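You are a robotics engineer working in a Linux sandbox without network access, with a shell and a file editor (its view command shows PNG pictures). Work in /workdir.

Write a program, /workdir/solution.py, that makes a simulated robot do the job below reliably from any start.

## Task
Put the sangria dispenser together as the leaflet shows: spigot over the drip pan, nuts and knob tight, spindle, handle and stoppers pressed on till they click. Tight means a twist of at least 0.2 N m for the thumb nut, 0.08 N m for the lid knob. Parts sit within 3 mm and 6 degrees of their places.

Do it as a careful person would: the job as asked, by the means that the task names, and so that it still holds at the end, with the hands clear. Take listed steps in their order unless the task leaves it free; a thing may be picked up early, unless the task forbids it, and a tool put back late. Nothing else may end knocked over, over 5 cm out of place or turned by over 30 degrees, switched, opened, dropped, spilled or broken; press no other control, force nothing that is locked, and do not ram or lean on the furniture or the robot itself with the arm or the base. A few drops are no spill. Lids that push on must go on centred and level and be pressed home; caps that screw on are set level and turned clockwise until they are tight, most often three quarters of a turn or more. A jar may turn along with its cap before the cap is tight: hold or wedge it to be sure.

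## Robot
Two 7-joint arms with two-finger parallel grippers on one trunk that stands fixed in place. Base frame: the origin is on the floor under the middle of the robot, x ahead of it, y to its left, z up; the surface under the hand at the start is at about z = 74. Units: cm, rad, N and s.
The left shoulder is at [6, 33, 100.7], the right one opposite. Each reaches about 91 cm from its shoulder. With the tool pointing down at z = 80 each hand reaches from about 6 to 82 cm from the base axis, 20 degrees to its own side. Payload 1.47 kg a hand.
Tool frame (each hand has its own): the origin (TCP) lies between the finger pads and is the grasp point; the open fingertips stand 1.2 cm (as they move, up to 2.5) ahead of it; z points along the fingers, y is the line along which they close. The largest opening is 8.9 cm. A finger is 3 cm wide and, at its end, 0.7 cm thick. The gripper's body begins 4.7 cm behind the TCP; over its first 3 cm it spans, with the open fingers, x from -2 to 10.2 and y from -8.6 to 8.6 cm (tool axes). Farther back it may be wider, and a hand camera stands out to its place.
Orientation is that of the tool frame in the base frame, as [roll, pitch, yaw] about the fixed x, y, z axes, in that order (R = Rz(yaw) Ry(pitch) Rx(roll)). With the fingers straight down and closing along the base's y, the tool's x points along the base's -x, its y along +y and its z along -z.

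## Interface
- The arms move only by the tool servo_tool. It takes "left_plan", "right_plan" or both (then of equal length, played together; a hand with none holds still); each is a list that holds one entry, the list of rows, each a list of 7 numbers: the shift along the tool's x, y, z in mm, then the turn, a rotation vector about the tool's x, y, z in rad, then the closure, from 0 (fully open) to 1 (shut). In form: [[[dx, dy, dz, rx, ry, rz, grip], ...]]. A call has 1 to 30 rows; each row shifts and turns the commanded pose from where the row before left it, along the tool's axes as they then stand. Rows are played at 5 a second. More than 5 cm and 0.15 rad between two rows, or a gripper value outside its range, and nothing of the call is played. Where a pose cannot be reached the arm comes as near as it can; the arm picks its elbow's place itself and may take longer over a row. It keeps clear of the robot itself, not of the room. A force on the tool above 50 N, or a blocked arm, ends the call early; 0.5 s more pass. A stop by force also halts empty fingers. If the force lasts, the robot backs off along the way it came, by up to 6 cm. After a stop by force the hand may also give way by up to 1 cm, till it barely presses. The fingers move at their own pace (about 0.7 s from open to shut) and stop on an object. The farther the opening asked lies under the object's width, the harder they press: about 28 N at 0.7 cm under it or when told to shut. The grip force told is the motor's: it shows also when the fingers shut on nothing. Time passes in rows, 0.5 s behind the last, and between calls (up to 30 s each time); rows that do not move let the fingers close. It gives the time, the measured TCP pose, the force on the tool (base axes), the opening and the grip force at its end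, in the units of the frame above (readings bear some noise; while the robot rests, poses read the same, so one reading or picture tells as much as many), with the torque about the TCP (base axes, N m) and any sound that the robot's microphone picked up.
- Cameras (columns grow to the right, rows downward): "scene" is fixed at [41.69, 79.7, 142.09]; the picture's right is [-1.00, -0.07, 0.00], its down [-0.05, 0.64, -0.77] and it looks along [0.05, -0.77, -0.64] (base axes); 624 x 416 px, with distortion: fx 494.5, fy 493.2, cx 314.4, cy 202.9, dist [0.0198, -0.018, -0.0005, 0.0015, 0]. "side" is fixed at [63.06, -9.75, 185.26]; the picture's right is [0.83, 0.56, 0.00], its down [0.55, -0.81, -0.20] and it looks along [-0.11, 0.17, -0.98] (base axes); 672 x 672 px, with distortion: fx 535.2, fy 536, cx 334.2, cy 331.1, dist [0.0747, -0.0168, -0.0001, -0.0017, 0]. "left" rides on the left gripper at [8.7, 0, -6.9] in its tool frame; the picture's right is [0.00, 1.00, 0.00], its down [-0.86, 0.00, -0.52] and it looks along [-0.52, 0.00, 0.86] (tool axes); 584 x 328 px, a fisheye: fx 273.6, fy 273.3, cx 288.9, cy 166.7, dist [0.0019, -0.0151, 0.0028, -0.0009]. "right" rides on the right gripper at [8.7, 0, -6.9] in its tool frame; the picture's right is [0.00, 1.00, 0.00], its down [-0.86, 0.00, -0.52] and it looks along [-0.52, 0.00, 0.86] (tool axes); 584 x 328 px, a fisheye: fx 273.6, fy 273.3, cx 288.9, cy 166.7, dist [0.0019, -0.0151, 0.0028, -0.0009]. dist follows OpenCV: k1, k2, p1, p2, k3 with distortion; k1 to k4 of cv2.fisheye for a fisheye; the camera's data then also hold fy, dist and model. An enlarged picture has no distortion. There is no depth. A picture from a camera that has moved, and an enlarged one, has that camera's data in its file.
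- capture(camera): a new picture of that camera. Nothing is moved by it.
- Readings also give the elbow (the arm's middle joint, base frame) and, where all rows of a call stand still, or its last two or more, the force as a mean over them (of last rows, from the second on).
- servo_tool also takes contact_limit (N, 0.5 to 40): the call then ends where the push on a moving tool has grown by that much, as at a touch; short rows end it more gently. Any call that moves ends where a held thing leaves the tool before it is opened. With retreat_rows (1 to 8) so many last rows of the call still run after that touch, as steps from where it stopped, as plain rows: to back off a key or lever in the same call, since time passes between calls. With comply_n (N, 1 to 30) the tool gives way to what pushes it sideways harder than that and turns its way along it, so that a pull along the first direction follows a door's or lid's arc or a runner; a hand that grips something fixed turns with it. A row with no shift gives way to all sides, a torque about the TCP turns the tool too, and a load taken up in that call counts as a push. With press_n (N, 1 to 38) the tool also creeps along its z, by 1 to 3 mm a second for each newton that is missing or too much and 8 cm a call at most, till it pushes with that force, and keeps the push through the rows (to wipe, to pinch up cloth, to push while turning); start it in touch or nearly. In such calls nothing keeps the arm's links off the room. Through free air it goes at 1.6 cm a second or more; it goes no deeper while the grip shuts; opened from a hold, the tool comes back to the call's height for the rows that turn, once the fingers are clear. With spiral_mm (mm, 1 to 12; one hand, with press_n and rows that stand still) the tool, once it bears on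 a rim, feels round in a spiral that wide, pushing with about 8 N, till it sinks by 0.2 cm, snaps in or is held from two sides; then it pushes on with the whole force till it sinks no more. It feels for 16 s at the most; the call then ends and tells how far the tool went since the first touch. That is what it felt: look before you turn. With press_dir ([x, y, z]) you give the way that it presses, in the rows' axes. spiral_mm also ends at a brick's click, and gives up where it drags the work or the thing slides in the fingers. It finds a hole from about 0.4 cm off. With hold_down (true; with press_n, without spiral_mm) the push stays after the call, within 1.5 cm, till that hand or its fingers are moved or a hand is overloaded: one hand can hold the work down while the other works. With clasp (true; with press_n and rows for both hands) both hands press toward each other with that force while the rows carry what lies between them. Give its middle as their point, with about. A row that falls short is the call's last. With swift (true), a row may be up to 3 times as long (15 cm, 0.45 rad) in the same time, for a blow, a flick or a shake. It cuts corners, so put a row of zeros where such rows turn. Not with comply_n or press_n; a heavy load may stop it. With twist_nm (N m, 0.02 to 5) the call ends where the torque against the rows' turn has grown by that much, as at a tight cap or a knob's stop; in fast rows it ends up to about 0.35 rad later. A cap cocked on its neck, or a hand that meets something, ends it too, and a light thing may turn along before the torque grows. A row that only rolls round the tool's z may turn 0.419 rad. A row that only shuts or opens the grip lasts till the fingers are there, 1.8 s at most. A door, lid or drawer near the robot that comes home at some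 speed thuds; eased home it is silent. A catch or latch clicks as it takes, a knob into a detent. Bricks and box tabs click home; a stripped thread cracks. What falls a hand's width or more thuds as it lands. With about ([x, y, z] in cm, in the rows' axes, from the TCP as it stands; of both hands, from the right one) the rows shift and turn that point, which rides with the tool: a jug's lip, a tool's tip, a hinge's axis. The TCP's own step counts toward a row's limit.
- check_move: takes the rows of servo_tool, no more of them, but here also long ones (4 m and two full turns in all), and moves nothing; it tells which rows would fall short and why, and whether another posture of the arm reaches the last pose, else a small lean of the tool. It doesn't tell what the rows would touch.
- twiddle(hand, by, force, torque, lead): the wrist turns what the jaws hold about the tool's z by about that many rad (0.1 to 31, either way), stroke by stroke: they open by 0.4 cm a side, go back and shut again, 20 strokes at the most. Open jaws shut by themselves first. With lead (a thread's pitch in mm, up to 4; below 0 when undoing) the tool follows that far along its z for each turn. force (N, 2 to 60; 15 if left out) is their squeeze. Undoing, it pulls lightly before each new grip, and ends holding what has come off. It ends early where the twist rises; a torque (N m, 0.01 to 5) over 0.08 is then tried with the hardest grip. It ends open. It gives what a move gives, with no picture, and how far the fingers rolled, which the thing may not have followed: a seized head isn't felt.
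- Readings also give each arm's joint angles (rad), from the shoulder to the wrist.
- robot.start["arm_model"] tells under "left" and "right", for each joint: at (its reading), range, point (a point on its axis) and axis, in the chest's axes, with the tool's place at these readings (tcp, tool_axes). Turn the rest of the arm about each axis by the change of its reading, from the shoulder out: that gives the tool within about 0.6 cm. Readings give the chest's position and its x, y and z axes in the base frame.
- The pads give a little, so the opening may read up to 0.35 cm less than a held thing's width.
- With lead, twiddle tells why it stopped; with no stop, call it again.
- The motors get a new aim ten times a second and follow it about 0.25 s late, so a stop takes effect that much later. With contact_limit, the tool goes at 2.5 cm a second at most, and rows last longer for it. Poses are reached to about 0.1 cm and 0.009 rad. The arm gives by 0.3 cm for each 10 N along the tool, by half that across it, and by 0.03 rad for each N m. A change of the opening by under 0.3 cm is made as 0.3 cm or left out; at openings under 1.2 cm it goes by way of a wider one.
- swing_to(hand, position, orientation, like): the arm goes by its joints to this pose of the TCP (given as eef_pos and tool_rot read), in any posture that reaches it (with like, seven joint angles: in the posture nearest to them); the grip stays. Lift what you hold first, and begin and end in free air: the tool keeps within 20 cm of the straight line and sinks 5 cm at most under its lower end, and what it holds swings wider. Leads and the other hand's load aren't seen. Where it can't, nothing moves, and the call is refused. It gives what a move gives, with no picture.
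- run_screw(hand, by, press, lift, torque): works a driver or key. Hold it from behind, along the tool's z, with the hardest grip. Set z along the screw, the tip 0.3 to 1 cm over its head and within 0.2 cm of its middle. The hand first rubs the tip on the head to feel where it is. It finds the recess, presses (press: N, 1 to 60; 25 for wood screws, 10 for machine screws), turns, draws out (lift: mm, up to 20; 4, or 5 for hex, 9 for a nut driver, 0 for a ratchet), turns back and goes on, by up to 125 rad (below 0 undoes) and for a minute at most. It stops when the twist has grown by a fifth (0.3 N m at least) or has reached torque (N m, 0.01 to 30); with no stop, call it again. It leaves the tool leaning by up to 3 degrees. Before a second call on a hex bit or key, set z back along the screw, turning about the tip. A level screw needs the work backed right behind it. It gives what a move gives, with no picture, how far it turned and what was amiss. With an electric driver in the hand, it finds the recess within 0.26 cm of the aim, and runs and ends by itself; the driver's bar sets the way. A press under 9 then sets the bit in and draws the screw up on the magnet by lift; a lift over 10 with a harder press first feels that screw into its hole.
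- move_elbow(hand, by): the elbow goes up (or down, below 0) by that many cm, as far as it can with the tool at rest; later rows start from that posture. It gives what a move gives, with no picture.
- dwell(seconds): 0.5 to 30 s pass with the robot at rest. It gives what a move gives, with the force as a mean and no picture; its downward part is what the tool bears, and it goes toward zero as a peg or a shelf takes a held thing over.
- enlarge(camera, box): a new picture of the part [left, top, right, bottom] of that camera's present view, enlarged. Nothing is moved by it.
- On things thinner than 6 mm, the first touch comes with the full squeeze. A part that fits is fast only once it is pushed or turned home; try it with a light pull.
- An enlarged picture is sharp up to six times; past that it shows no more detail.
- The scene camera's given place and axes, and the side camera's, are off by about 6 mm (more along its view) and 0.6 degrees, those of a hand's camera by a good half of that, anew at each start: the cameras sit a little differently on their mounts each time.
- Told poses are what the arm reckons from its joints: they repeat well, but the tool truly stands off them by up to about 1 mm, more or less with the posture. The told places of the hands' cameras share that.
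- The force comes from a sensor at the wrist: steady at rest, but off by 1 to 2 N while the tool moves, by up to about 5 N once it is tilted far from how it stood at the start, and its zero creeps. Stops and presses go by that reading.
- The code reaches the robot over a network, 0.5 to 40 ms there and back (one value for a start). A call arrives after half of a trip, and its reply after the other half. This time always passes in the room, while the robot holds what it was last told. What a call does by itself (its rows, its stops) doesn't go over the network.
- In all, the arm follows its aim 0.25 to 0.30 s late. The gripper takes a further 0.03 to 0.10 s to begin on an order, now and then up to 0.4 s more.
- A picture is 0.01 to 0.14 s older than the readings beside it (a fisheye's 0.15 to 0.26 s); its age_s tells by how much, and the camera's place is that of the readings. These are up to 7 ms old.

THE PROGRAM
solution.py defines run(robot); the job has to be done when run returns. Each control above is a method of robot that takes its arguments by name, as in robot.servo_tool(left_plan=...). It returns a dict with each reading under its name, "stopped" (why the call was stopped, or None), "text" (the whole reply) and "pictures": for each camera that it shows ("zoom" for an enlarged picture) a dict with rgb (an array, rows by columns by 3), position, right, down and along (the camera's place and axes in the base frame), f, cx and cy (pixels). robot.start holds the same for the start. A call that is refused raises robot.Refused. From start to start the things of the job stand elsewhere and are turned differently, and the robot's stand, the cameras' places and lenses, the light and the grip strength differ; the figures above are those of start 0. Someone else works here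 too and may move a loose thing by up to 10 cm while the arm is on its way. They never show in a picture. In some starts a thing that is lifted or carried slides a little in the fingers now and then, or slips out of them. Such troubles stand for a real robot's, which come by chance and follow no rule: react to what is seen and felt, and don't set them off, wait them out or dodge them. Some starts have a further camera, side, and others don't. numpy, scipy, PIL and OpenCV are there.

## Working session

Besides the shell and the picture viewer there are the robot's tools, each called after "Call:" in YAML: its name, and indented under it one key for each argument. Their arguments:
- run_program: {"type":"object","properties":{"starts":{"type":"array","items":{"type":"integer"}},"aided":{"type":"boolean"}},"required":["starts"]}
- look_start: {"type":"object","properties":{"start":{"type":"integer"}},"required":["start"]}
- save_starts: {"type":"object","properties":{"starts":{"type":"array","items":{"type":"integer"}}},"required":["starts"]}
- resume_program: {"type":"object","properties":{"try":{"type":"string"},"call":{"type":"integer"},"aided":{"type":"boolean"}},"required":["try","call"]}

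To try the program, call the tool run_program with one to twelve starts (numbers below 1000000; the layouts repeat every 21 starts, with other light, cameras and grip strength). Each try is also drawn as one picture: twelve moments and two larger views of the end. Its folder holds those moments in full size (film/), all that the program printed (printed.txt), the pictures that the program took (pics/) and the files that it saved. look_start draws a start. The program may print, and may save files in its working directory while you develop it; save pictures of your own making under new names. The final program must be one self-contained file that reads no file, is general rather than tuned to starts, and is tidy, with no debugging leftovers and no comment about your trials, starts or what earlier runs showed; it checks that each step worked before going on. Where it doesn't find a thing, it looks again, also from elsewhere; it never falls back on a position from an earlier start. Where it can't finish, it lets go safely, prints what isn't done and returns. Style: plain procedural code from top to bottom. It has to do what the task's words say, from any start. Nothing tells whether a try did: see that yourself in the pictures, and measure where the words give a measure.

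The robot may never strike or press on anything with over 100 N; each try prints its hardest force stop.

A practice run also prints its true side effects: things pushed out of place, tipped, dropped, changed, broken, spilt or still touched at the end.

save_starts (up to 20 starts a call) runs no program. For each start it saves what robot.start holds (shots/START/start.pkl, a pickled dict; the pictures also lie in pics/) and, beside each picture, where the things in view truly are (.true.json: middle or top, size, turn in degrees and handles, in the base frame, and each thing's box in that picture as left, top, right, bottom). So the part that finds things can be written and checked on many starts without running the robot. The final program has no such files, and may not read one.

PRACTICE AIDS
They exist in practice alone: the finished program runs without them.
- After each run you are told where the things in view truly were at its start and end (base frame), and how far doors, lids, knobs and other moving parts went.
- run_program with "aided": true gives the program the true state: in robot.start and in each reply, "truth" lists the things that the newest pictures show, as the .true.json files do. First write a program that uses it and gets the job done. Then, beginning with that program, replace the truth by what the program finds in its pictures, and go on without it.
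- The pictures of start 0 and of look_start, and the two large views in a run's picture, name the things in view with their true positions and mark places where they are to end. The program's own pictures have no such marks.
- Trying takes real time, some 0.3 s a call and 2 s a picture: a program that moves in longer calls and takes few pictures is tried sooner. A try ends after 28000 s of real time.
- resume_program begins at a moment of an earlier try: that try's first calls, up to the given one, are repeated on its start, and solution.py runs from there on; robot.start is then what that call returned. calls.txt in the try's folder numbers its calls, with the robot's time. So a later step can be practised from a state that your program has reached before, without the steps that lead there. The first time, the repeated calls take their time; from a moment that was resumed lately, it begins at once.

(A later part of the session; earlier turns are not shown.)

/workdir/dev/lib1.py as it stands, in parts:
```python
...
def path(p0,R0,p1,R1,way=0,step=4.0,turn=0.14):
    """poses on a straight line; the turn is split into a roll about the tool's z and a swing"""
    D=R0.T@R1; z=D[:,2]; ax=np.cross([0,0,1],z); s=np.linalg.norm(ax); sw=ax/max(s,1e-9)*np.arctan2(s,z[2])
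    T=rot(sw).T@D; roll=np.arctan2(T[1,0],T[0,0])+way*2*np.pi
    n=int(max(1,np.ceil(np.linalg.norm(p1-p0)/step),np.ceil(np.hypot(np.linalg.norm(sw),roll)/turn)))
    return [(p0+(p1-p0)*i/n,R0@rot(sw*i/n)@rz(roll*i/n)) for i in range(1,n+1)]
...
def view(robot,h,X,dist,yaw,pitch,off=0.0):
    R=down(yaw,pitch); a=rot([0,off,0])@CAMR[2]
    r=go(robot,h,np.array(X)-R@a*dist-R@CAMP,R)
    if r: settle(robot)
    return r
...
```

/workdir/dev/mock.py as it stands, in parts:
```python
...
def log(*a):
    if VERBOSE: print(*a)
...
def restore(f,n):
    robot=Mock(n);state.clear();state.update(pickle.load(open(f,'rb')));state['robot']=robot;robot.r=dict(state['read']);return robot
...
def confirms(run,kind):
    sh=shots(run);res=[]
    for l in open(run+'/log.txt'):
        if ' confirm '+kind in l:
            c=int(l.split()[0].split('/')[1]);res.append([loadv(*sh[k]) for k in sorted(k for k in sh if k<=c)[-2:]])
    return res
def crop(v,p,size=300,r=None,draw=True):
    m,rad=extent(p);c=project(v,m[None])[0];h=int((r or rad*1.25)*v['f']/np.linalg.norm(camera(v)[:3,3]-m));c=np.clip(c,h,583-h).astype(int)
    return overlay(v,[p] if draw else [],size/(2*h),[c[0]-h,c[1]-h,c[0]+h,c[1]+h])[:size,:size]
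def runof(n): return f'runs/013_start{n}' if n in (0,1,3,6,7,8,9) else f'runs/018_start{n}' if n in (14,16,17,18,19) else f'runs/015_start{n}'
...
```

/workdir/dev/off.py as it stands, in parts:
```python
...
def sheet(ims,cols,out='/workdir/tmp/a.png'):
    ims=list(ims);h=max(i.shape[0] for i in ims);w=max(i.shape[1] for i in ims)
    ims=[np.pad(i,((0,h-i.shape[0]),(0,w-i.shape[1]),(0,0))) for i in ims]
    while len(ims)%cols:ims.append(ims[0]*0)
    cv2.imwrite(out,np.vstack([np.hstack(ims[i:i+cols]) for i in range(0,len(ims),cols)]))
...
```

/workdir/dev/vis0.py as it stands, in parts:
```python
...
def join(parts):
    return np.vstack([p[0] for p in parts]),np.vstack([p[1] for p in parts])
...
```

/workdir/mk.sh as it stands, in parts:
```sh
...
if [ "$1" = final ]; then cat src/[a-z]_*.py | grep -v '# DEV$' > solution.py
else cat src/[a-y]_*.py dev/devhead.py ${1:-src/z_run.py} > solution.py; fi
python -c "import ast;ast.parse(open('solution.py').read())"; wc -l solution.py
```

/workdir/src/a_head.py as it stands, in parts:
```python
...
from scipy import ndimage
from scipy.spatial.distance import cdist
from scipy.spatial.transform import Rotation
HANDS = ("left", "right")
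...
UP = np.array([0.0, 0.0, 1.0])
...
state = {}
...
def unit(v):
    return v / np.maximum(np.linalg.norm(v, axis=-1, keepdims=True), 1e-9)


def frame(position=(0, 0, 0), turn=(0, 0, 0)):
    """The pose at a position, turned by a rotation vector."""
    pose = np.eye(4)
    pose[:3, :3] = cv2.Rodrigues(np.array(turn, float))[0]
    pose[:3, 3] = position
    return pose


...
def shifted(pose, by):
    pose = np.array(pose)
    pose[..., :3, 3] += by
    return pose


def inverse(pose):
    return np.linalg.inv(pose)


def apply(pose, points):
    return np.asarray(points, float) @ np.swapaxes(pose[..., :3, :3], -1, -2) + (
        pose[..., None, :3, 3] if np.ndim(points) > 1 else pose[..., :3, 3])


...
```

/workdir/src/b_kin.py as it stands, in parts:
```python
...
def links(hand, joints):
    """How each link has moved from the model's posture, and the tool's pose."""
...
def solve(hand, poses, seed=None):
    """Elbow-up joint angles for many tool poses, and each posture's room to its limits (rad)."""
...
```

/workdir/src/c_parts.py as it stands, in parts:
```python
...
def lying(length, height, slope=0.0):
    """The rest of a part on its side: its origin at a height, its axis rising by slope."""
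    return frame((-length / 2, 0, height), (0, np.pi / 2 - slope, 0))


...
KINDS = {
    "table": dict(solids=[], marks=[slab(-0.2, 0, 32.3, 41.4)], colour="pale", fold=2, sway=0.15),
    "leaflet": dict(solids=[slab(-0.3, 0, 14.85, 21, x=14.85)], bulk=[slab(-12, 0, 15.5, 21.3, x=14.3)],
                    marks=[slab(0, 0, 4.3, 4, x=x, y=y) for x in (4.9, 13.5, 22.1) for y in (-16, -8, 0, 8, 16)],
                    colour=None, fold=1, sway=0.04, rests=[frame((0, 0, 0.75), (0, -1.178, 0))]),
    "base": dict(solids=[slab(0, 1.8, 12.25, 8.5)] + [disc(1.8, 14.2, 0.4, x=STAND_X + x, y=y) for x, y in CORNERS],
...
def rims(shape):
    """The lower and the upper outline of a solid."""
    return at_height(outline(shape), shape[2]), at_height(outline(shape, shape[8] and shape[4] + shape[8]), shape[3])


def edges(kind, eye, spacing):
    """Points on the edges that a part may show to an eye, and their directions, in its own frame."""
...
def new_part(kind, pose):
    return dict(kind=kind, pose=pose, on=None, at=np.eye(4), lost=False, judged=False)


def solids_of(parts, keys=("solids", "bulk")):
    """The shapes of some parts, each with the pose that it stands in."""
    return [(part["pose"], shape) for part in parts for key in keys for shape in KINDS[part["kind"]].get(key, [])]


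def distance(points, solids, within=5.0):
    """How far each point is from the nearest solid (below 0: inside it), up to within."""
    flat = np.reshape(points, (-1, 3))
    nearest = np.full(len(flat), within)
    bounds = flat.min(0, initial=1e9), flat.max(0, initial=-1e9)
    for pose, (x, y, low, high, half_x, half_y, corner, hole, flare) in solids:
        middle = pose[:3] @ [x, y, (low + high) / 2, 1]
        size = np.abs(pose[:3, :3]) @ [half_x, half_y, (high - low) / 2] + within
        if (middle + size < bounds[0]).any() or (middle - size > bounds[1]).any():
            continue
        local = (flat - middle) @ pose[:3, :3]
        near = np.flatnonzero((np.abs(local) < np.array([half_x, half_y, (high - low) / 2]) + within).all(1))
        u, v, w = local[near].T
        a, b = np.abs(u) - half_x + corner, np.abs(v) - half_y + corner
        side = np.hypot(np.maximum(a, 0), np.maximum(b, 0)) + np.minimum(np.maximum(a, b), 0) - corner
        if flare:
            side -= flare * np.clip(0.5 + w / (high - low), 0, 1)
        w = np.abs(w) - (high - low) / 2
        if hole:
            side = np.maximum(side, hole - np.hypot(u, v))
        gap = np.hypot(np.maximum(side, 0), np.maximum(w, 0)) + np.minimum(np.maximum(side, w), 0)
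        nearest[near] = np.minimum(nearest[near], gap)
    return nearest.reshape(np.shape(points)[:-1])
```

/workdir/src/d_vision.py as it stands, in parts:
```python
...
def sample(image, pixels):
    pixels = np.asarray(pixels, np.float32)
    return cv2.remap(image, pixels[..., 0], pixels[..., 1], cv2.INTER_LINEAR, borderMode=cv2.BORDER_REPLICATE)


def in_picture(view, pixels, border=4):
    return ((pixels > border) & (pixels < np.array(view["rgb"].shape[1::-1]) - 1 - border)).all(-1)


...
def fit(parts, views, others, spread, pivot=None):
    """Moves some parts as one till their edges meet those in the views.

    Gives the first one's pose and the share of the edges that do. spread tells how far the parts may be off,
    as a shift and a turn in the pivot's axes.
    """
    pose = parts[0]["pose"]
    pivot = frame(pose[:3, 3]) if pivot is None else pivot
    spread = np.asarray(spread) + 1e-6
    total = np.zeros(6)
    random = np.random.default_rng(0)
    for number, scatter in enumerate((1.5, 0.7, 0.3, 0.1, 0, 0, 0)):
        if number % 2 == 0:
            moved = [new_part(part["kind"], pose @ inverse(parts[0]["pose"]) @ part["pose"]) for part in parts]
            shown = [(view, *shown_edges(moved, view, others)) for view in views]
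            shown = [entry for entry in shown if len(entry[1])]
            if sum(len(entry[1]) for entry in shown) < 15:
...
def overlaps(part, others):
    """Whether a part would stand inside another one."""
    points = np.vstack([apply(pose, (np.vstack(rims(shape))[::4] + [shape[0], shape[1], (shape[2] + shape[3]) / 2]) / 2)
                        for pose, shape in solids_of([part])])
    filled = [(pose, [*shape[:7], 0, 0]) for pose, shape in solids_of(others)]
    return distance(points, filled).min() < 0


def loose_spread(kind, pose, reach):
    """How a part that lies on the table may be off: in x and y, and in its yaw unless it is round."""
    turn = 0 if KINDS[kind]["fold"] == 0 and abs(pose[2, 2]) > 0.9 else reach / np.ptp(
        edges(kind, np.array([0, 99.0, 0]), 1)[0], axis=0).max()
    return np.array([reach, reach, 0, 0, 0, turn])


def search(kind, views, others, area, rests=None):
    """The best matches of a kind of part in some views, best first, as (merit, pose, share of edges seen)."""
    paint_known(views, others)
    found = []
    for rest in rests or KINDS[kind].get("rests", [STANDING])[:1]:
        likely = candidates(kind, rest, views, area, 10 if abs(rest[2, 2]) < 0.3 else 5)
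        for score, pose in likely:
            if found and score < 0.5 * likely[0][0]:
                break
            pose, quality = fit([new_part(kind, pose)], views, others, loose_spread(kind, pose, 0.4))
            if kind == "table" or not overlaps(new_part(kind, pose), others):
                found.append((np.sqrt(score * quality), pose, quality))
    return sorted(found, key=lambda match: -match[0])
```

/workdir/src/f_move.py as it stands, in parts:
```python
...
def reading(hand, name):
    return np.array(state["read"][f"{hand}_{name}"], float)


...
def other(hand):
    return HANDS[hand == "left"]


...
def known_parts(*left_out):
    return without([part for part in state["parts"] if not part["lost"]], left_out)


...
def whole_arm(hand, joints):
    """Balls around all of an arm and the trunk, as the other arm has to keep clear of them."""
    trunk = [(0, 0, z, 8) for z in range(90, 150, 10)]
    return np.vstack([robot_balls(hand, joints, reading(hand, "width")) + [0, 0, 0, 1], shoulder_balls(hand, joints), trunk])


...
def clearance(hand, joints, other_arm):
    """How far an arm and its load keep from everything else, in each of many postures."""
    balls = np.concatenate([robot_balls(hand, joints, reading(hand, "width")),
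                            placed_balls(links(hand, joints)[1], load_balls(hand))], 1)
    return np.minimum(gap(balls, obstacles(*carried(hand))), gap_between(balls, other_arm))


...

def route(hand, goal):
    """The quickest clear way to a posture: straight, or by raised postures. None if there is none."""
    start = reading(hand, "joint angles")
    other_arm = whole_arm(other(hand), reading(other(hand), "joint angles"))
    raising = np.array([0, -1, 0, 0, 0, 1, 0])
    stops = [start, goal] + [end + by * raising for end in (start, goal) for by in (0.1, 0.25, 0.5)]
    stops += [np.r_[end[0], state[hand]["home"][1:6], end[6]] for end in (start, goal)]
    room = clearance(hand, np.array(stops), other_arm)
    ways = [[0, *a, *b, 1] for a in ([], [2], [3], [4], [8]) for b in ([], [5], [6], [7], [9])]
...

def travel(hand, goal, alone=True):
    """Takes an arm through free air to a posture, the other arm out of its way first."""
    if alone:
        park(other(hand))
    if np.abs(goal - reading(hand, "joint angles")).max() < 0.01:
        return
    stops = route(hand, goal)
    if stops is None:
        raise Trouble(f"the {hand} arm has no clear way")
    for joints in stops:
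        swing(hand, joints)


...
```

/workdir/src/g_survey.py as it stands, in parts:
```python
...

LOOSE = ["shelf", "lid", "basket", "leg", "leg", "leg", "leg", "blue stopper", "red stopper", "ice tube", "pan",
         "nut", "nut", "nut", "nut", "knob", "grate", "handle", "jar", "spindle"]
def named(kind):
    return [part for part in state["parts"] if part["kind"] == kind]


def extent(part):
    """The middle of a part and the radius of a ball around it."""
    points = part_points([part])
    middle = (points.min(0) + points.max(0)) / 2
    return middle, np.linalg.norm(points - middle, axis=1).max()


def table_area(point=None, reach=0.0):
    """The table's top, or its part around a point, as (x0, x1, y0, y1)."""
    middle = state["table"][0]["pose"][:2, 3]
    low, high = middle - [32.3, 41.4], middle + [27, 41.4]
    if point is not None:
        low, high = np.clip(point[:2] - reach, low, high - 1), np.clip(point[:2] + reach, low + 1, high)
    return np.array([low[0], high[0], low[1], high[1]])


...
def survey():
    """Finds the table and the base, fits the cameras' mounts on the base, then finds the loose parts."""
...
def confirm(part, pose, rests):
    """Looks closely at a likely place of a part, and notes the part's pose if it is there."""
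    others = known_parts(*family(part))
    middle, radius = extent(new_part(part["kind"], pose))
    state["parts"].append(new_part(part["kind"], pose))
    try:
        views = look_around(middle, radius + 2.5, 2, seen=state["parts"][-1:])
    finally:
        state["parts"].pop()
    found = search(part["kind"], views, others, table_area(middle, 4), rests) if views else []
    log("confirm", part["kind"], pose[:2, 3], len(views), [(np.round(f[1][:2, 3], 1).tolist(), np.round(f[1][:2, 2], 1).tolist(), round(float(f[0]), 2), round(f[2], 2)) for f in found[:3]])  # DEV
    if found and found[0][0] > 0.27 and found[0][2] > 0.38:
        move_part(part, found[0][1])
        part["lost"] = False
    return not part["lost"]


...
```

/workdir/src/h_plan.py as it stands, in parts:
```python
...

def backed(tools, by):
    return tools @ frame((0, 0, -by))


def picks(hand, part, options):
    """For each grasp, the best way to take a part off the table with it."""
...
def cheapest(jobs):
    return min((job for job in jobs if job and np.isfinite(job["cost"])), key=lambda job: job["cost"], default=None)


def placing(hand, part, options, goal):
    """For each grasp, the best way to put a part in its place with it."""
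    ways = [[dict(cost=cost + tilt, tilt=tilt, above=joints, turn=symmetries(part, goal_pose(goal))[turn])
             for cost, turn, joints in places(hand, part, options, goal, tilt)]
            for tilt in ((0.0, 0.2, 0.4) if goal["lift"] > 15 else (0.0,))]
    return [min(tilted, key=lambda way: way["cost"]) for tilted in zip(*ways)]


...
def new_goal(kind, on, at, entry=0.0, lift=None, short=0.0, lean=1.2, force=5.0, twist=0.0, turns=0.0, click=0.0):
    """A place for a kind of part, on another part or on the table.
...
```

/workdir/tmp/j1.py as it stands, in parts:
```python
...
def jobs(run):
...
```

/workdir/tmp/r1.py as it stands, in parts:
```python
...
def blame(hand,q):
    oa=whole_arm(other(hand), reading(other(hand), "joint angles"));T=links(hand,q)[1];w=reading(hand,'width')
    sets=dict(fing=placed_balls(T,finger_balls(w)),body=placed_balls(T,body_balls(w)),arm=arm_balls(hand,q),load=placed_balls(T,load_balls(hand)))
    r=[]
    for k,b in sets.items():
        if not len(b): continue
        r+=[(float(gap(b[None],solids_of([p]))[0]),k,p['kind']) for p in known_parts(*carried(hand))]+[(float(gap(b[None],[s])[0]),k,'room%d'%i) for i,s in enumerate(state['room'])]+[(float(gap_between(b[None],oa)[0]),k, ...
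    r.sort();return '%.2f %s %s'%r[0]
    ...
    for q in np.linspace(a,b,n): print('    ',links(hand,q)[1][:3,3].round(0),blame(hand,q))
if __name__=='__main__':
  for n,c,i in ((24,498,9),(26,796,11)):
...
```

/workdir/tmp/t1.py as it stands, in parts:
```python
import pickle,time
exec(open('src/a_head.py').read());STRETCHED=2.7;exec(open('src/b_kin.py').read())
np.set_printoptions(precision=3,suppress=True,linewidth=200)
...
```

View /workdir/tmp/a.png

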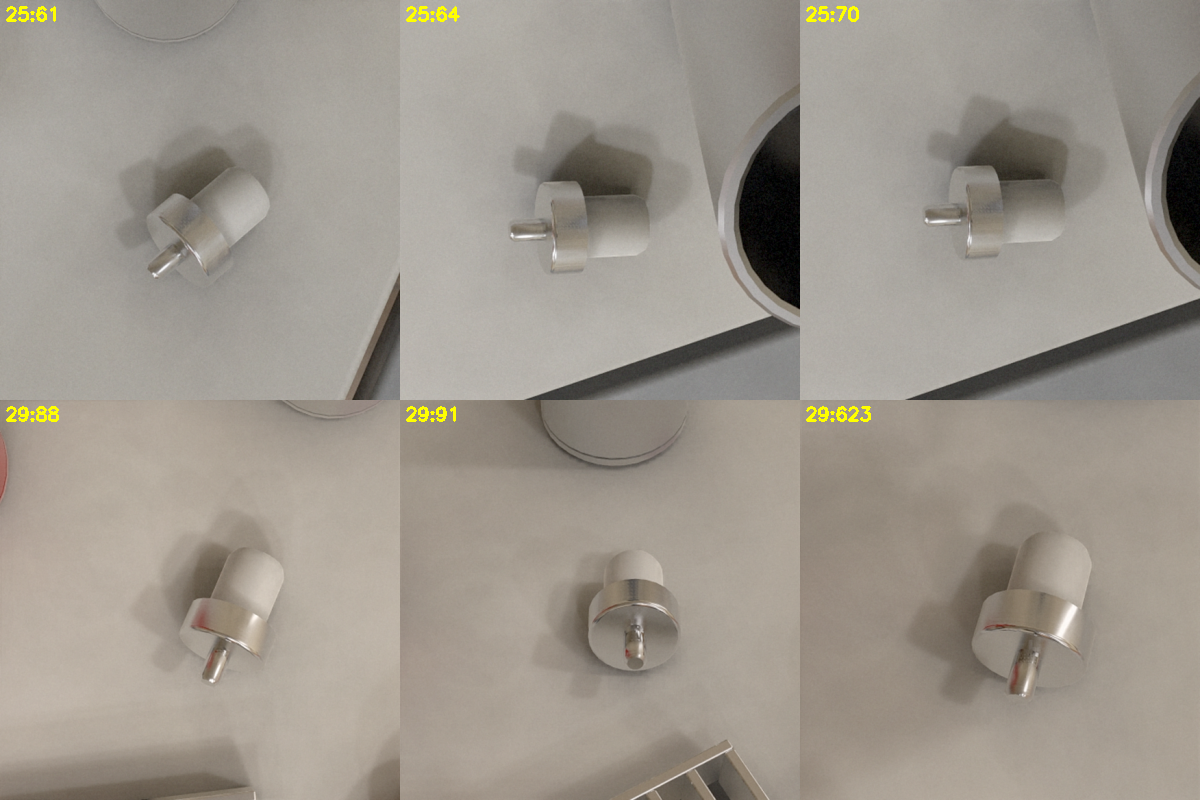

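```bash
cd /workdir && export OMP_NUM_THREADS=1 OPENBLAS_NUM_THREADS=1 && cat > tmp/s1.py <<'EOF'
exec(open('dev/mock.py').read())
ims=[]
for n in range(21,31):
    run=f'runs/021_start{n}';restore(run+'/end.pkl',n)
    ls=[l for l in open(run+'/log.txt') if ' confirm spindle' in l];k=0 if n!=24 else 1
    if n==25:k=1
    views=confirms(run,'spindle')[k]
    import re
    x,y,ax,ay=map(float,re.findall(r'-?\d+\.\d+',ls[k].split('[([')[1])[:4])
    P=frame((x,y,74),(0,0,np.arctan2(ay,ax)))@lying(3.6,.72,.25);P[:2,3]=x,y
    p=new_part('spindle',P);p['pose'],q0=fit([p],views,[],loose_spread('spindle',P,.3))
    best=None
    for sl in (.25,.33,.41):
        piv=frame(p['pose'][:3,3],(0,0,np.arctan2(*p['pose'][1::-1,2])))
        pp=new_part('spindle',piv@frame(turn=(0,-(sl-.25),0))@inverse(piv)@p['pose'])
        T,q=fit([pp],views,[],[.3,.3,.15,0,.08,.08],piv)
        if best is None or q>best[1]:best=T,q
    T,q=best;print(n,round(q0,2),round(q,2),'slope %.3f h %.2f'%(np.arcsin(T[2,2]),T[2,3]-74),(T-p['pose'])[:2,3])
    if n in(25,29,27):ims+=[crop(v,new_part('spindle',T),200) for v in views]
sheet(ims,6)
EOF
python tmp/s1.py
```

```text
21 0.58 0.65 slope 0.256 h 0.61 [-0.013 -0.03 ]
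22 0.58 0.59 slope 0.259 h 0.67 [ 0.004 -0.021]
23 0.56 0.67 slope 0.272 h 0.61 [-0.01  -0.031]
24 0.58 0.65 slope 0.269 h 0.74 [0.032 0.006]
25 0.39 0.4 slope 0.233 h 0.69 [-0.008 -0.068]
26 0.48 0.51 slope 0.268 h 0.67 [-0.     0.043]
27 0.63 0.66 slope 0.263 h 0.65 [0.    0.027]
28 0.54 0.6 slope 0.264 h 0.79 [-0.024 -0.019]
29 0.39 0.44 slope 0.294 h 0.61 [-0.113 -0.246]
30 0.52 0.56 slope 0.241 h 0.63 [ 0.01  -0.035]
```

View /workdir/tmp/a.png

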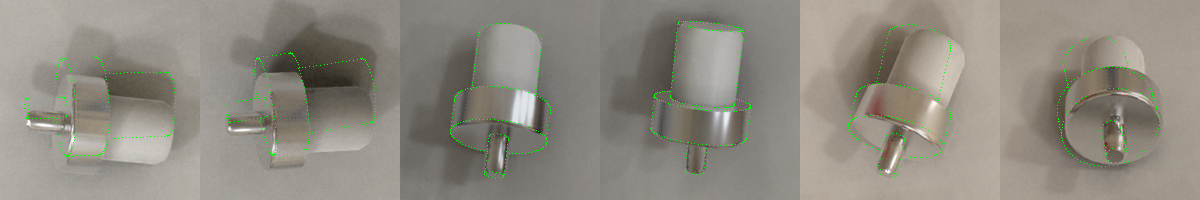

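```bash
cd /workdir && export OMP_NUM_THREADS=1 OPENBLAS_NUM_THREADS=1 && cat > tmp/s2.py <<'EOF'
exec(open('dev/mock.py').read())
import re
ims=[]
for n,k in ((25,0),(25,1),(29,0),(26,0)):
    run=f'runs/021_start{n}';restore(run+'/end.pkl',n)
    ls=[l for l in open(run+'/log.txt') if ' confirm spindle' in l]
    views=confirms(run,'spindle')[k]
    x,y,ax,ay=map(float,re.findall(r'-?\d+\.\d+',ls[1 if n==25 else 0].split('[([')[1])[:4])
    P=frame((x,y,74),(0,0,np.arctan2(ay,ax)))@lying(3.6,.72,.25);P[:2,3]=x,y
    res=[];rng=np.random.default_rng(0);t=time.time()
    for i in range(40):
        c=apply(P,[0,0,2]);S=frame(c+np.r_[rng.uniform(-.8,.8,2),0],(0,0,rng.uniform(-.3,.3)))@frame(-c)@P
        T,q=fit([new_part('spindle',S)],views,[],[.12,.12,0,0,0,.05],frame(apply(S,[0,0,2])))
        res.append((q,T))
    res.sort(key=lambda r:-r[0]);print(n,k,'%.1fs'%(time.time()-t),[(round(q,2),T[:2,3].round(1).tolist(),round(np.arctan2(T[1,2],T[0,2]),2)) for q,T in res[:8]])
    ims+=[crop(v,new_part('spindle',res[0][1]),300) for v in views]
sheet(ims,4)
EOF
python tmp/s2.py
```

```text
25 0 3.8s [(0.55, [73.4, -40.1], np.float64(2.65)), (0.53, [73.4, -40.1], np.float64(2.69)), (0.4, [73.6, -39.6], np.float64(2.79)), (0.37, [73.7, -39.5], np.float64(2.91)), (0.35, [74.0, -39.0], np.float64(3.07)), (0.34, [74.0, -39.0], np.float64(3.07)), (0.34, [73.8, -38.6], np.float64(3.11)), (0.34, [73.8, -38.9], np.float64(2.96))]
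25 1 3.6s [(0.58, [73.4, -40.1], np.float64(2.66)), (0.58, [73.4, -40.1], np.float64(2.68)), (0.4, [73.6, -39.6], np.float64(2.79)), (0.39, [73.7, -39.5], np.float64(2.88)), (0.35, [73.8, -38.9], np.float64(2.87)), (0.35, [73.9, -38.8], np.float64(3.1)), (0.34, [73.8, -39.1], np.float64(3.05)), (0.34, [73.3, -40.0], np.float64(2.55))]
29 0 3.3s [(0.63, [60.7, -28.8], np.float64(2.74)), (0.4, [60.8, -28.4], np.float64(2.89)), (0.39, [60.9, -28.9], np.float64(2.74)), (0.37, [60.8, -28.3], np.float64(2.96)), (0.37, [61.0, -27.9], np.float64(3.05)), (0.34, [61.0, -29.0], np.float64(2.74)), (0.33, [61.3, -29.1], np.float64(2.74)), (0.33, [60.6, -28.8], np.float64(2.84))]
26 0 3.5s [(0.47, [77.6, -16.8], np.float64(2.98)), (0.34, [77.5, -17.2], np.float64(2.9)), (0.33, [77.6, -16.5], np.float64(3.07)), (0.33, [77.6, -16.7], np.float64(3.13)), (0.32, [77.6, -16.8], np.float64(3.11)), (0.32, [77.6, -16.4], np.float64(3.11)), (0.32, [77.5, -17.5], np.float64(2.85)), (0.31, [77.9, -17.0], np.float64(2.96))]
```

View /workdir/tmp/a.png

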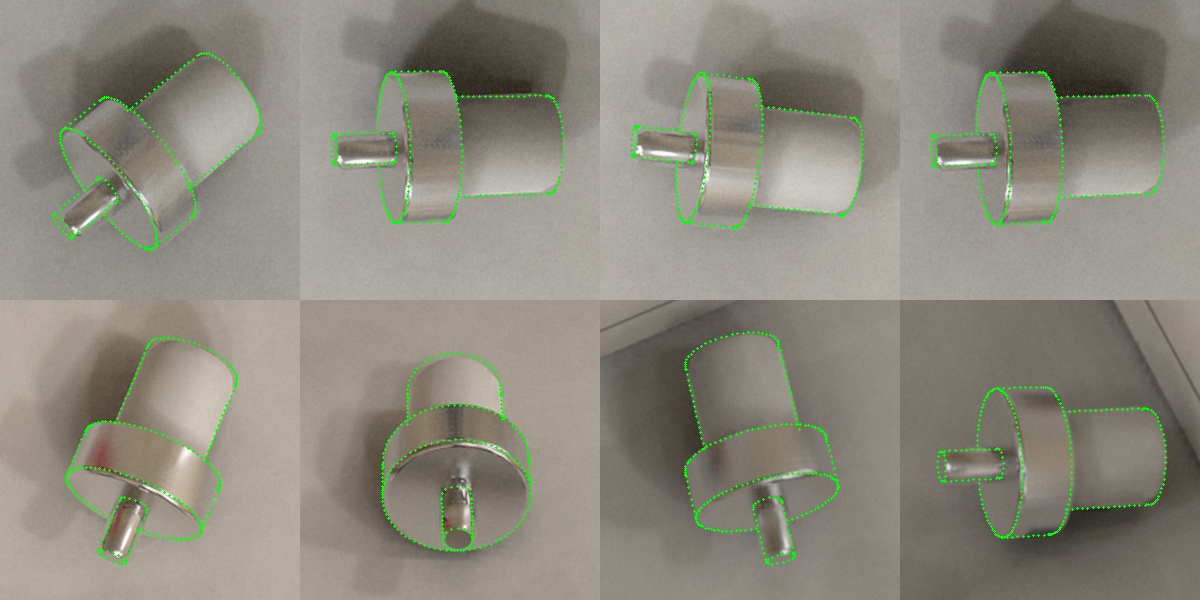

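```bash
cd /workdir && export OMP_NUM_THREADS=1 OPENBLAS_NUM_THREADS=1 && cat > tmp/s3.py <<'EOF'
exec(open('dev/mock.py').read())
import re
CASES=[]
fix={25:(73.4,-40.1,2.66),29:(60.7,-28.8,2.74)}
for n in range(21,31):
    run=f'runs/021_start{n}';restore(run+'/end.pkl',n)
    ls=[l for l in open(run+'/log.txt') if ' confirm spindle' in l];k=int(n==24)
    x,y,ax,ay=map(float,re.findall(r'-?\d+\.\d+',ls[k].split('[([')[1])[:4]);a=np.arctan2(ay,ax)
    if n in fix:x,y,a=fix[n]
    views=confirms(run,'spindle')[k]
    P=frame((x,y,74),(0,0,a))@lying(3.6,.72,.25);P[:2,3]=x,y
    P,q=fit([new_part('spindle',P)],views,[],[.05,.05,0,0,0,.03])
    CASES.append((n,views,P,{k:(dict(v) if k in HANDS else v) for k,v in state.items()}))
def make(W,K):
    def edge_profiles(view, pixels, normals, reach):
        steps = np.arange(-2 * reach - 11, 2 * reach + 12) / 2
        line = pixels[:, None] + steps[:, None] * normals[:, None]
        shade = sum(sample(view["log"], line + k * normals[:, None, ::-1] * [-1, 1]) for k in (-2, 0, 2)) / 3
        slope = np.linalg.norm(shade[:, 4:] - shade[:, :-4], axis=2) / 2
        if W: slope = ndimage.white_tophat(slope,(1,W))
        slope=slope[:,8:-8]
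        before, here, after = slope[:, :-2], slope[:, 1:-1], slope[:, 2:]
        strength = ((here >= before) & (here > after)) * here ** 2 / (here ** 2 + K ** 2)
        place = steps[11:-11] + 0.25 * np.clip((before - after) / np.minimum(before - 2 * here + after, -1e-6), -1, 1)
        return strength * in_picture(view, line[:, 11:-11], 2), place
    return edge_profiles
if __name__=='__main__':
  for W,K in ((0,.02),(15,.02),(15,.012),(11,.012),(21,.014)):
    edge_profiles=make(W,K);out=[]
    for n,views,P,st in CASES:
        state.update(st);rng=np.random.default_rng(1);hit=0;qs=[];bad=[0]
        for i in range(8):
            c=apply(P,[0,0,2]);S=frame(c+np.r_[rng.uniform(-.55,.55,2),0],(0,0,rng.uniform(-.15,.15)))@frame(-c)@P
            T,q=fit([new_part('spindle',S)],views[:1+i%2],[],loose_spread('spindle',S,.4))
            ok=np.linalg.norm(apply(T,[0,0,2])-c)<.15;hit+=ok;(qs if ok else bad).append(q)
        out.append('%d:%d %.2f/%.2f'%(n,hit,np.mean(qs or [0]),max(bad)))
    print(W,K,' | '.join(out))
EOF
time python tmp/s3.py
```

```text
0 0.02 21:8 0.58/0.00 | 22:8 0.56/0.00 | 23:8 0.62/0.00 | 24:8 0.60/0.00 | 25:8 0.58/0.00 | 26:8 0.50/0.00 | 27:8 0.62/0.00 | 28:8 0.58/0.00 | 29:8 0.61/0.00 | 30:8 0.53/0.00
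15 0.02 21:8 0.54/0.00 | 22:8 0.53/0.00 | 23:8 0.59/0.00 | 24:8 0.56/0.00 | 25:8 0.54/0.00 | 26:8 0.46/0.00 | 27:8 0.59/0.00 | 28:8 0.55/0.00 | 29:8 0.57/0.00 | 30:8 0.49/0.00
15 0.012 21:8 0.60/0.00 | 22:8 0.58/0.00 | 23:8 0.64/0.00 | 24:8 0.61/0.00 | 25:8 0.60/0.00 | 26:8 0.51/0.00 | 27:8 0.64/0.00 | 28:8 0.60/0.00 | 29:8 0.61/0.00 | 30:8 0.55/0.00
11 0.012 21:8 0.59/0.00 | 22:8 0.57/0.00 | 23:8 0.62/0.00 | 24:8 0.60/0.00 | 25:8 0.59/0.00 | 26:8 0.50/0.00 | 27:8 0.63/0.00 | 28:8 0.59/0.00 | 29:8 0.60/0.00 | 30:8 0.53/0.00
21 0.014 21:8 0.59/0.00 | 22:8 0.57/0.00 | 23:8 0.63/0.00 | 24:8 0.61/0.00 | 25:8 0.59/0.00 | 26:8 0.50/0.00 | 27:8 0.63/0.00 | 28:8 0.59/0.00 | 29:8 0.61/0.00 | 30:8 0.54/0.00
real	0m39.396s
user	0m37.549s
sys	0m1.263s
```

```bash
cd /workdir && export OMP_NUM_THREADS=1 OPENBLAS_NUM_THREADS=1 && python - <<'EOF'
import re
s=open('src/d_vision.py').read()
s=s.replace('''    pivot = frame(pose[:3, 3]) if pivot is None else pivot
''','''    pivot = frame(extent(parts[0])[0]) if pivot is None else pivot
''')
s=s.replace('''def loose_spread(kind, pose, reach):
    """How a part that lies on the table may be off: in x and y, and in its yaw unless it is round."""
    turn = 0 if KINDS[kind]["fold"] == 0 and abs(pose[2, 2]) > 0.9 else reach / np.ptp(
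        edges(kind, np.array([0, 99.0, 0]), 1)[0], axis=0).max()
    return np.array([reach, reach, 0, 0, 0, turn])
''','''def loose_spread(part, reach):
    """How a part that lies on the table may be off: in x and y, and in its yaw unless it is round."""
    is_round = KINDS[part["kind"]]["fold"] == 0 and abs(part["pose"][2, 2]) > 0.9
    return np.array([reach, reach, 0, 0, 0, 0 if is_round else 0.8 * reach / extent(part)[1]])
''')
s=s.replace('''            pose, quality = fit([new_part(kind, pose)], views, others, loose_spread(kind, pose, 0.4))
            if kind == "table" or not overlaps(new_part(kind, pose), others):
                found.append((np.sqrt(score * quality), pose, quality))
''','''            part, quality = new_part(kind, pose), 0.0
            for reach in (0.4, 0.7) if close else (0.4,):
                pose, better = fit([part], views, others, loose_spread(part, reach))
                if better > quality:
                    part["pose"], quality = pose, better
            if kind == "table" or not overlaps(part, others):
                found.append((np.sqrt(score * quality), part["pose"], quality))
''')
s=s.replace('def search(kind, views, others, area, rests=None):','def search(kind, views, others, area, rests=None, close=False):')
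open('src/d_vision.py','w').write(s)
s=open('src/g_survey.py').read()
i=s.index('def extent');j=s.index('def table_area')
s=s[:i]+s[j:]
s=s.replace('table_area(middle, 4), rests) if views','table_area(middle, 4), rests, close=True) if views')
open('src/g_survey.py','w').write(s)
s=open('src/c_parts.py').read()
s=s.replace('''def distance(points''','''def extent(part):
    """The middle of a part and the radius of a ball around it."""
    shapes = solids_of([part]) or solids_of([part], ["marks"])
    points = apply(part["pose"], np.vstack([rim for _, shape in shapes for rim in rims(shape)]))
    middle = (points.min(0) + points.max(0)) / 2
    return middle, np.linalg.norm(points - middle, axis=1).max()


def distance(points''')
open('src/c_parts.py','w').write(s)
for f in ('src/i_skills.py','src/z_run.py'):
    s=open(f).read()
    s=re.sub(r'loose_spread\((\w+)\["kind"\], \w+\["pose"\], ',r'loose_spread(\1, ',s)
    open(f,'w').write(s)
EOF
grep -n "loose_spread" src/*.py | cut -c1-150
cat > tmp/s4.py <<'EOF'
exec(open('dev/mock.py').read())
import re
kind=sys.argv[1]
for run,n in [(f'runs/021_start{n}',n) for n in range(21,31)]+[(runof(n),n) for n in range(10,20)]:
    f=run+('/end.pkl' if n>20 else '/survey.pkl')
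    if not os.path.exists(f): continue
    restore(f,n)
    if n>20 and os.path.exists(run+'/s0.pkl'): restore(run+'/s0.pkl',n)
    ls=[l for l in open(run+'/log.txt') if ' confirm '+kind in l]
    for l,views in list(zip(ls,confirms(run,kind)))[:2]:
        if int(l.split('/')[0])>300: continue
        x,y=map(float,re.findall(r'-?\d+\.\d*',l.split('[',1)[1])[:2]);t=time.time()
        part=named(kind)[0]
        r=search(kind,views,known_parts(part),table_area(np.array([x,y]),5),close=True)
        print(n,'%.1fs'%(time.time()-t),[(T[:2,3].round(1).tolist(),round(float(np.arctan2(T[1,2],T[0,2])),2),round(float(m),2),round(q,2)) for m,T,q in r[:3]])
EOF
python tmp/s4.py spindle
```

```text
src/d_vision.py:284:def loose_spread(part, reach):
src/d_vision.py:301:                pose, better = fit([part], views, others, loose_spread(part, reach))
src/i_skills.py:30:    part["lost"] = any(refit(member, views, loose_spread(member, 0.3)) < SEEN
src/i_skills.py:176:    refit(host, views, loose_spread(host, 0.3), frame(seat[:3, 3]))
src/z_run.py:23:        refit(part, look_at(hand, part), loose_spread(part, 0.4))
21 2.7s [([52.8, -14.6], -2.12, 0.35, 0.57), ([53.3, -15.4], 2.84, 0.22, 0.25), ([51.7, -14.8], -0.26, 0.22, 0.27)]
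22 2.5s [([39.2, 0.3], -1.43, 0.38, 0.58), ([41.3, -0.6], -3.06, 0.22, 0.25), ([42.2, -1.6], 2.97, 0.2, 0.24)]
23 3.0s [([47.4, 2.8], 2.81, 0.35, 0.56), ([47.4, 2.8], 2.81, 0.27, 0.56), ([46.3, 4.8], -1.62, 0.25, 0.32)]
24 3.0s [([56.3, -26.3], -0.62, 0.24, 0.43), ([55.8, -27.5], 0.29, 0.22, 0.3), ([56.3, -27.8], 1.01, 0.21, 0.25)]
24 3.0s [([56.3, -26.3], -0.61, 0.32, 0.58), ([58.7, -26.1], -2.54, 0.24, 0.31), ([56.0, -28.5], 0.91, 0.24, 0.31)]
25 2.9s [([73.4, -40.1], 2.65, 0.3, 0.55), ([73.6, -37.7], -2.39, 0.26, 0.34), ([73.6, -38.0], -2.2, 0.26, 0.34)]
25 2.9s [([73.4, -40.1], 2.66, 0.32, 0.58), ([72.4, -37.4], -1.53, 0.26, 0.34), ([73.9, -38.0], -2.31, 0.26, 0.33)]
26 2.4s [([77.6, -16.8], 3.01, 0.36, 0.48), ([77.5, -15.1], -2.08, 0.23, 0.29), ([77.4, -15.0], -2.01, 0.22, 0.3)]
27 2.7s [([39.0, -3.0], 1.46, 0.35, 0.63), ([41.8, -1.0], -2.96, 0.22, 0.27), ([38.6, -0.5], -0.35, 0.22, 0.26)]
28 2.6s [([77.2, -2.9], -2.42, 0.33, 0.54), ([74.7, -3.2], -0.76, 0.21, 0.24), ([77.7, -5.1], 2.77, 0.2, 0.29)]
29 2.8s [([60.7, -28.8], 2.74, 0.37, 0.63), ([60.0, -26.0], -2.19, 0.25, 0.32), ([59.8, -26.7], -1.81, 0.25, 0.31)]
30 2.7s [([49.9, -23.6], -1.03, 0.34, 0.52), ([53.0, -24.3], -2.95, 0.24, 0.3), ([51.2, -23.9], -2.68, 0.23, 0.31)]
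10 2.6s [([71.7, -36.4], 0.81, 0.35, 0.55), ([70.6, -33.9], -0.63, 0.22, 0.26), ([73.5, -32.7], -1.72, 0.22, 0.28)]
11 3.0s [([71.6, -9.7], 2.28, 0.32, 0.52), ([70.9, -6.3], -1.73, 0.22, 0.25), ([72.3, -7.3], -2.82, 0.2, 0.25)]
12 2.1s [([33.7, -4.6], 1.67, 0.43, 0.59), ([36.2, -3.0], -3.14, 0.23, 0.28), ([32.9, -4.0], -0.04, 0.23, 0.25)]
13 2.2s [([56.9, 38.3], -0.05, 0.16, 0.18), ([58.7, 34.8], 2.93, 0.14, 0.13), ([58.5, 36.4], 1.67, 0.14, 0.17)]
13 2.1s [([41.7, 38.2], -3.14, 0.21, 0.31), ([41.7, 35.3], -3.14, 0.2, 0.29), ([43.9, 34.0], -0.76, 0.16, 0.2)]
15 2.4s [([74.0, -6.8], 2.89, 0.3, 0.42), ([72.8, -4.6], -1.64, 0.23, 0.28), ([74.6, -4.6], -2.34, 0.22, 0.26)]
16 2.4s [([41.4, -7.1], 3.0, 0.35, 0.52), ([40.0, -9.1], 1.51, 0.23, 0.27), ([38.9, -7.5], 0.73, 0.22, 0.26)]
17 2.5s [([76.2, -2.3], 2.37, 0.35, 0.57), ([76.8, -0.2], -2.33, 0.23, 0.29), ([77.1, -0.4], -2.51, 0.2, 0.28)]
18 2.3s [([60.8, -38.6], -1.93, 0.41, 0.66), ([62.2, -40.1], 2.81, 0.23, 0.26), ([59.9, -39.1], -0.16, 0.21, 0.22)]
19 2.4s [([65.5, -14.5], 0.3, 0.37, 0.61), ([68.1, -12.1], -1.96, 0.21, 0.23), ([69.1, -13.1], -2.91, 0.21, 0.3)]
```

```bash
cd /workdir && cat runs/021_start*/log.txt | grep " check " | sed 's/ice tube/tube/; s/blue stopper/stopper/; s/red stopper/stopper/' | awk '{k=$3; r[k]=r[k] sprintf(" %.2f/%.2f",$5,$4)} END{for(k in r) print k, r[k]}' | cut -c1-420; python - <<'EOF'
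import sys;sys.path.insert(0,'/workdir/tmp')
import os;os.chdir('/workdir')
from j1 import *
from collections import defaultdict
D=defaultdict(list)
for n in range(21,31):
    for j in jobs(f'runs/021_start{n}'):
        if j['sinks'] and not j['to'].startswith('None'): D[j['kind']].append('%d:%.2f'%(len(j['sinks']),j['sinks'][-1][2]))
for k,v in D.items(): print(k,' '.join(v))
EOF
```

```text
jar  -0.16/0.50 -0.16/0.57 -0.06/0.56 -0.09/0.56 -0.27/0.47
pan  -0.02/0.52 0.30/0.58 -0.02/0.68 -0.11/0.48 -0.06/0.52
spindle  0.34/0.63 0.32/0.70 0.38/0.66 0.33/0.64 0.22/0.54
basket  -0.23/0.65 -0.09/0.66 0.03/0.50 -0.15/0.79 -0.01/0.64
shelf  -0.22/0.46 0.05/0.56 0.03/0.89 0.04/0.74 0.07/0.66 0.01/0.91 0.11/0.69 -0.03/0.84
leg  -0.05/0.59 -0.11/0.69 -0.29/0.63 -0.22/0.69 0.08/0.49 -0.10/0.39 -0.27/0.56 -0.10/0.44 0.34/0.46 -0.09/0.51 -0.23/0.69 -0.00/0.50 -0.14/0.78 -0.04/0.48 -0.21/0.62 0.08/0.58 -0.06/0.47 -0.49/0.35 -0.11/0.56 -0.23/0.54 0.24/0.52 -0.17/0.64 -0.17/0.47 -0.17/0.84 -0.23/0.77 -0.04/0.53 -0.17/0.67 -0.23/0.68 0.15/0.45 -0.35/0.75 -0.15/0.53 0.07/0.40 -0.07/0.38
lid  -0.17/0.53 -0.11/0.66 -0.12/0.70 0.01/0.74 -0.06/0.66
stopper  0.16/0.58 -0.13/0.65 0.12/0.69 -0.01/0.71 0.15/0.56 -0.13/0.63 0.04/0.67 -0.02/0.75 -0.01/0.75 -0.19/0.58
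tube  0.04/0.59 -0.10/0.66 -0.05/0.52 0.02/0.73 -0.24/0.75
handle  0.31/0.61 0.27/0.51 0.44/0.54 0.36/0.59 0.39/0.60
grate  -0.06/0.61 -0.15/0.60 -0.04/0.49 0.30/0.58 0.29/0.64 -0.08/0.56 -0.06/0.72
leg 1:-0.01 24:1.70 1:-0.19 1:-0.13 2:-0.28 2:-0.18 1:0.09 1:-0.14 2:-0.10 1:-0.06 1:0.03 1:0.03 1:0.14 1:-0.07 3:-0.13 1:-0.03 25:0.04 1:0.05 1:-0.17 3:-0.30 1:0.05 1:0.17 1:0.14 1:0.03 1:-0.12 1:-0.35 1:-0.11 1:-0.22 1:-0.08 1:0.07 1:-0.05 1:-0.18 1:-0.01 1:-0.19 1:-0.21
shelf 1:0.11 2:0.14 1:0.09 4:-0.02 1:0.14 1:-0.05 1:0.07 1:0.09
nut 1:0.91 1:0.80 1:0.73 2:0.77 1:0.79 1:0.71 1:0.87 1:0.80 1:0.76 1:0.90 1:0.76 1:0.87 1:1.01 1:0.94 1:0.71 1:0.83 2:0.62 2:0.81 1:0.58 1:0.76 1:0.91 2:0.78 1:0.94 1:0.73 1:0.92 1:0.82 1:0.96 2:0.76 2:0.76 2:0.81 1:0.76
grate 4:0.63 5:0.48 6:0.77 1:0.63 1:0.49 1:0.64 16:0.56
pan 2:0.23 2:0.25 1:0.11 1:-0.07 1:0.06 4:0.17 2:0.20 2:0.05 5:0.27
jar 1:0.04 1:0.07 1:0.04 1:0.10 1:0.08
spindle 1:0.57 4:0.68 1:0.53 19:-0.00 4:0.97 14:0.55
handle 1:0.42 17:0.39 1:0.35 1:0.38 4:0.50
ice tube 1:0.02 1:0.05 1:0.05 1:0.23 1:0.01
basket 1:-0.07 1:-0.05 1:0.12 1:0.20 1:-0.22
blue stopper 1:-0.06 1:0.15 1:0.05 1:-0.07 1:0.04
red stopper 1:0.34 1:-0.02 1:0.24 1:0.33 1:0.15
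knob 1:0.38 1:0.29 1:0.38 1:0.27 1:0.43
lid 1:0.01 1:-0.10 1:-0.19 1:-0.10 1:-0.10
```

```bash
cd /workdir && export OMP_NUM_THREADS=1 OPENBLAS_NUM_THREADS=1 && cp -r src tmp/src_021 && python - <<'EOF'
def edit(f,*pairs):
    s=open(f).read()
    for a,b in pairs:
        if isinstance(a,tuple):
            i=s.index(a[0]);j=s.index(a[1],i);s=s[:i]+b+s[j:]
        else:
            assert s.count(a)==1,(f,a,s.count(a));s=s.replace(a,b)
    open(f,'w').write(s)
open('dev/ed.py','w').write('''def edit(f,*pairs):
    f='/workdir/src/'+f;s=open(f).read()
    for a,b in pairs:
        if isinstance(a,tuple):
            i=s.index(a[0]);j=s.index(a[1],i) if a[1] else len(s);s=s[:i]+b+s[j:]
        else:
            assert s.count(a)==1,(f,a,s.count(a));s=s.replace(a,b)
    open(f,'w').write(s)
''')
edit('src/a_head.py',("from scipy.spatial.distance","from scipy.sparse.csgraph import dijkstra\nfrom scipy.spatial.distance"))
edit('src/f_move.py',(("def route(","def travel("),'''def detours(hand, end):
    """Postures above and behind one end of a way."""
    tool = links(hand, end)[1]
    inward = unit((state[hand]["points"][0] - tool[:3, 3]) * [1, 1, 0])
    aside = np.cross(UP, inward)
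    shifts = [high * UP + way for high in (3, 8, 15, 24) for way in (0, 6 * inward, -6 * inward, 6 * aside, -6 * aside)]
    joints, room = solve(hand, [backed(tool, 6)] + [shifted(tool, by) for by in shifts], end)
    raised = [end + by * np.array([0, -1, 0, 0, 0, 1, 0]) for by in (0.1, 0.25, 0.5)]
    return [*joints[room > 0.03], *raised, np.r_[end[0], state[hand]["home"][1:6], end[6]]]


def route(hand, goal):
    """The quickest clear way to a posture: straight, or by way of raised postures. None if there is none."""
    start = reading(hand, "joint angles")
    other_arm = whole_arm(other(hand), reading(other(hand), "joint angles"))
    stops = np.array([start, goal, state[hand]["home"], *detours(hand, start), *detours(hand, goal)])
    room = clearance(hand, stops, other_arm)
    stops = np.vstack([stops[:2], stops[2:][room[2:] > min(room[:2].min(), 1)]])
    margins = {}

    def margin(a, b):
        """The share of the wanted clearance that a swing keeps. Near the way's ends less is wanted."""
        if (a, b) not in margins:
            steps = np.linspace(stops[a], stops[b], 3 + int(np.abs(stops[a] - stops[b]).max() / 0.025))
            tools = links(hand, steps)[1][:, :3, 3]
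            wanted, allowed = np.full(len(steps), 2.5), np.zeros(len(steps))
            for end in (0, 1):
                apart = np.linalg.norm(tools - links(hand, stops[end])[1][:3, 3], axis=1)
                wanted = np.minimum(wanted, np.clip(room[end] - 0.2, 0.05, 1.5) + 0.15 * apart)
                allowed = np.minimum(allowed, room[end] - 0.3 + 0.15 * apart if end in (a, b) else 0)
            margins[a, b] = ((clearance(hand, steps, other_arm) - allowed) / wanted).min()
        return margins[a, b]

    for share in (1, 0.6, 0.3):
        times = 0.7 + cdist(stops, stops, "chebyshev")
        while (before := dijkstra(times, indices=0, return_predecessors=True)[1])[1] >= 0:
            way = [1]
            while way[0]:
                way.insert(0, before[way[0]])
            swings = sorted(sorted(pair) for pair in zip(way, way[1:]))
            blocked = next((pair for pair in swings if margin(*pair) < share), None)
            if blocked is None:
                return stops[way[1:]]
            times[blocked, blocked[::-1]] = np.inf
    return None


'''))
s=open('src/h_plan.py').read()
b='''def backed(tools, by):
    return tools @ frame((0, 0, -by))


'''
assert b in s;open('src/h_plan.py','w').write(s.replace(b,''))
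edit('src/a_head.py',("def inverse(pose)",b+"def inverse(pose)"))
EOF
cat > tmp/r2.py <<'EOF'
exec(open('tmp/r1.py').read().split("if __name__")[0])
for n,c,i in ((24,498,9),(26,796,11),(28,631,0)):
    restore(f'runs/021_start{n}/t{c}.pkl',n);hand='right';held=state[hand]['held'];s=reading(hand,'joint angles')
    if held:
        part=held['part'];goal=state['steps'][i] if n==26 else new_goal('nut',None,frame((38.415,24.205,74)),lift=3.0)
        g=cheapest(placing(hand,part,[dict(pose=inverse(held['pose']),width=held['width'])],goal))['above']
    else: g=state[hand]['home']
    t=time.time();r=route(hand,g);print(n,'%.1fs'%(time.time()-t),links(hand,s)[1][:3,3],blame(hand,s),blame(hand,g),s)
    if r is not None:
        for a,b in zip([s,*r],r): print('  ',links(hand,b)[1][:3,3].round(0),min((blame(hand,q) for q in np.linspace(a,b,8)),key=lambda t:float(t.split()[0])))
EOF
python tmp/r2.py
```

```text
24 0.6s [32.304  5.874 81.295] 3.00 arm base 1.31 arm other [ 1.107  0.182 -0.038  2.375 -0.867  0.517 -1.326]
   [30.  6. 87.] 3.00 arm base
   [ 37.   3. 105.] 2.59 fing shelf
   [38. 24. 80.] 1.31 arm other
26 1.2s [ 38.921 -34.852  81.827] 2.75 body shelf 1.83 load leg [ 0.101 -0.204 -0.066  2.763 -0.475  0.581 -1.37 ]
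   [ 33. -35.  85.] 2.75 body shelf
   [ 31. -14.  85.] 3.00 arm base
   [ 36. -10.  82.] 1.83 load leg
28 6.1s [  9.545 -16.066  94.852] 2.76 body other 3.00 arm base [ 2.381 -0.436  0.084  2.813 -0.628  1.796  2.658]
   [ 16. -24. 105.] 2.76 body other
   [ 13. -36. 118.] 1.81 body other
   [ 30. -48. 114.] 3.00 arm base
```

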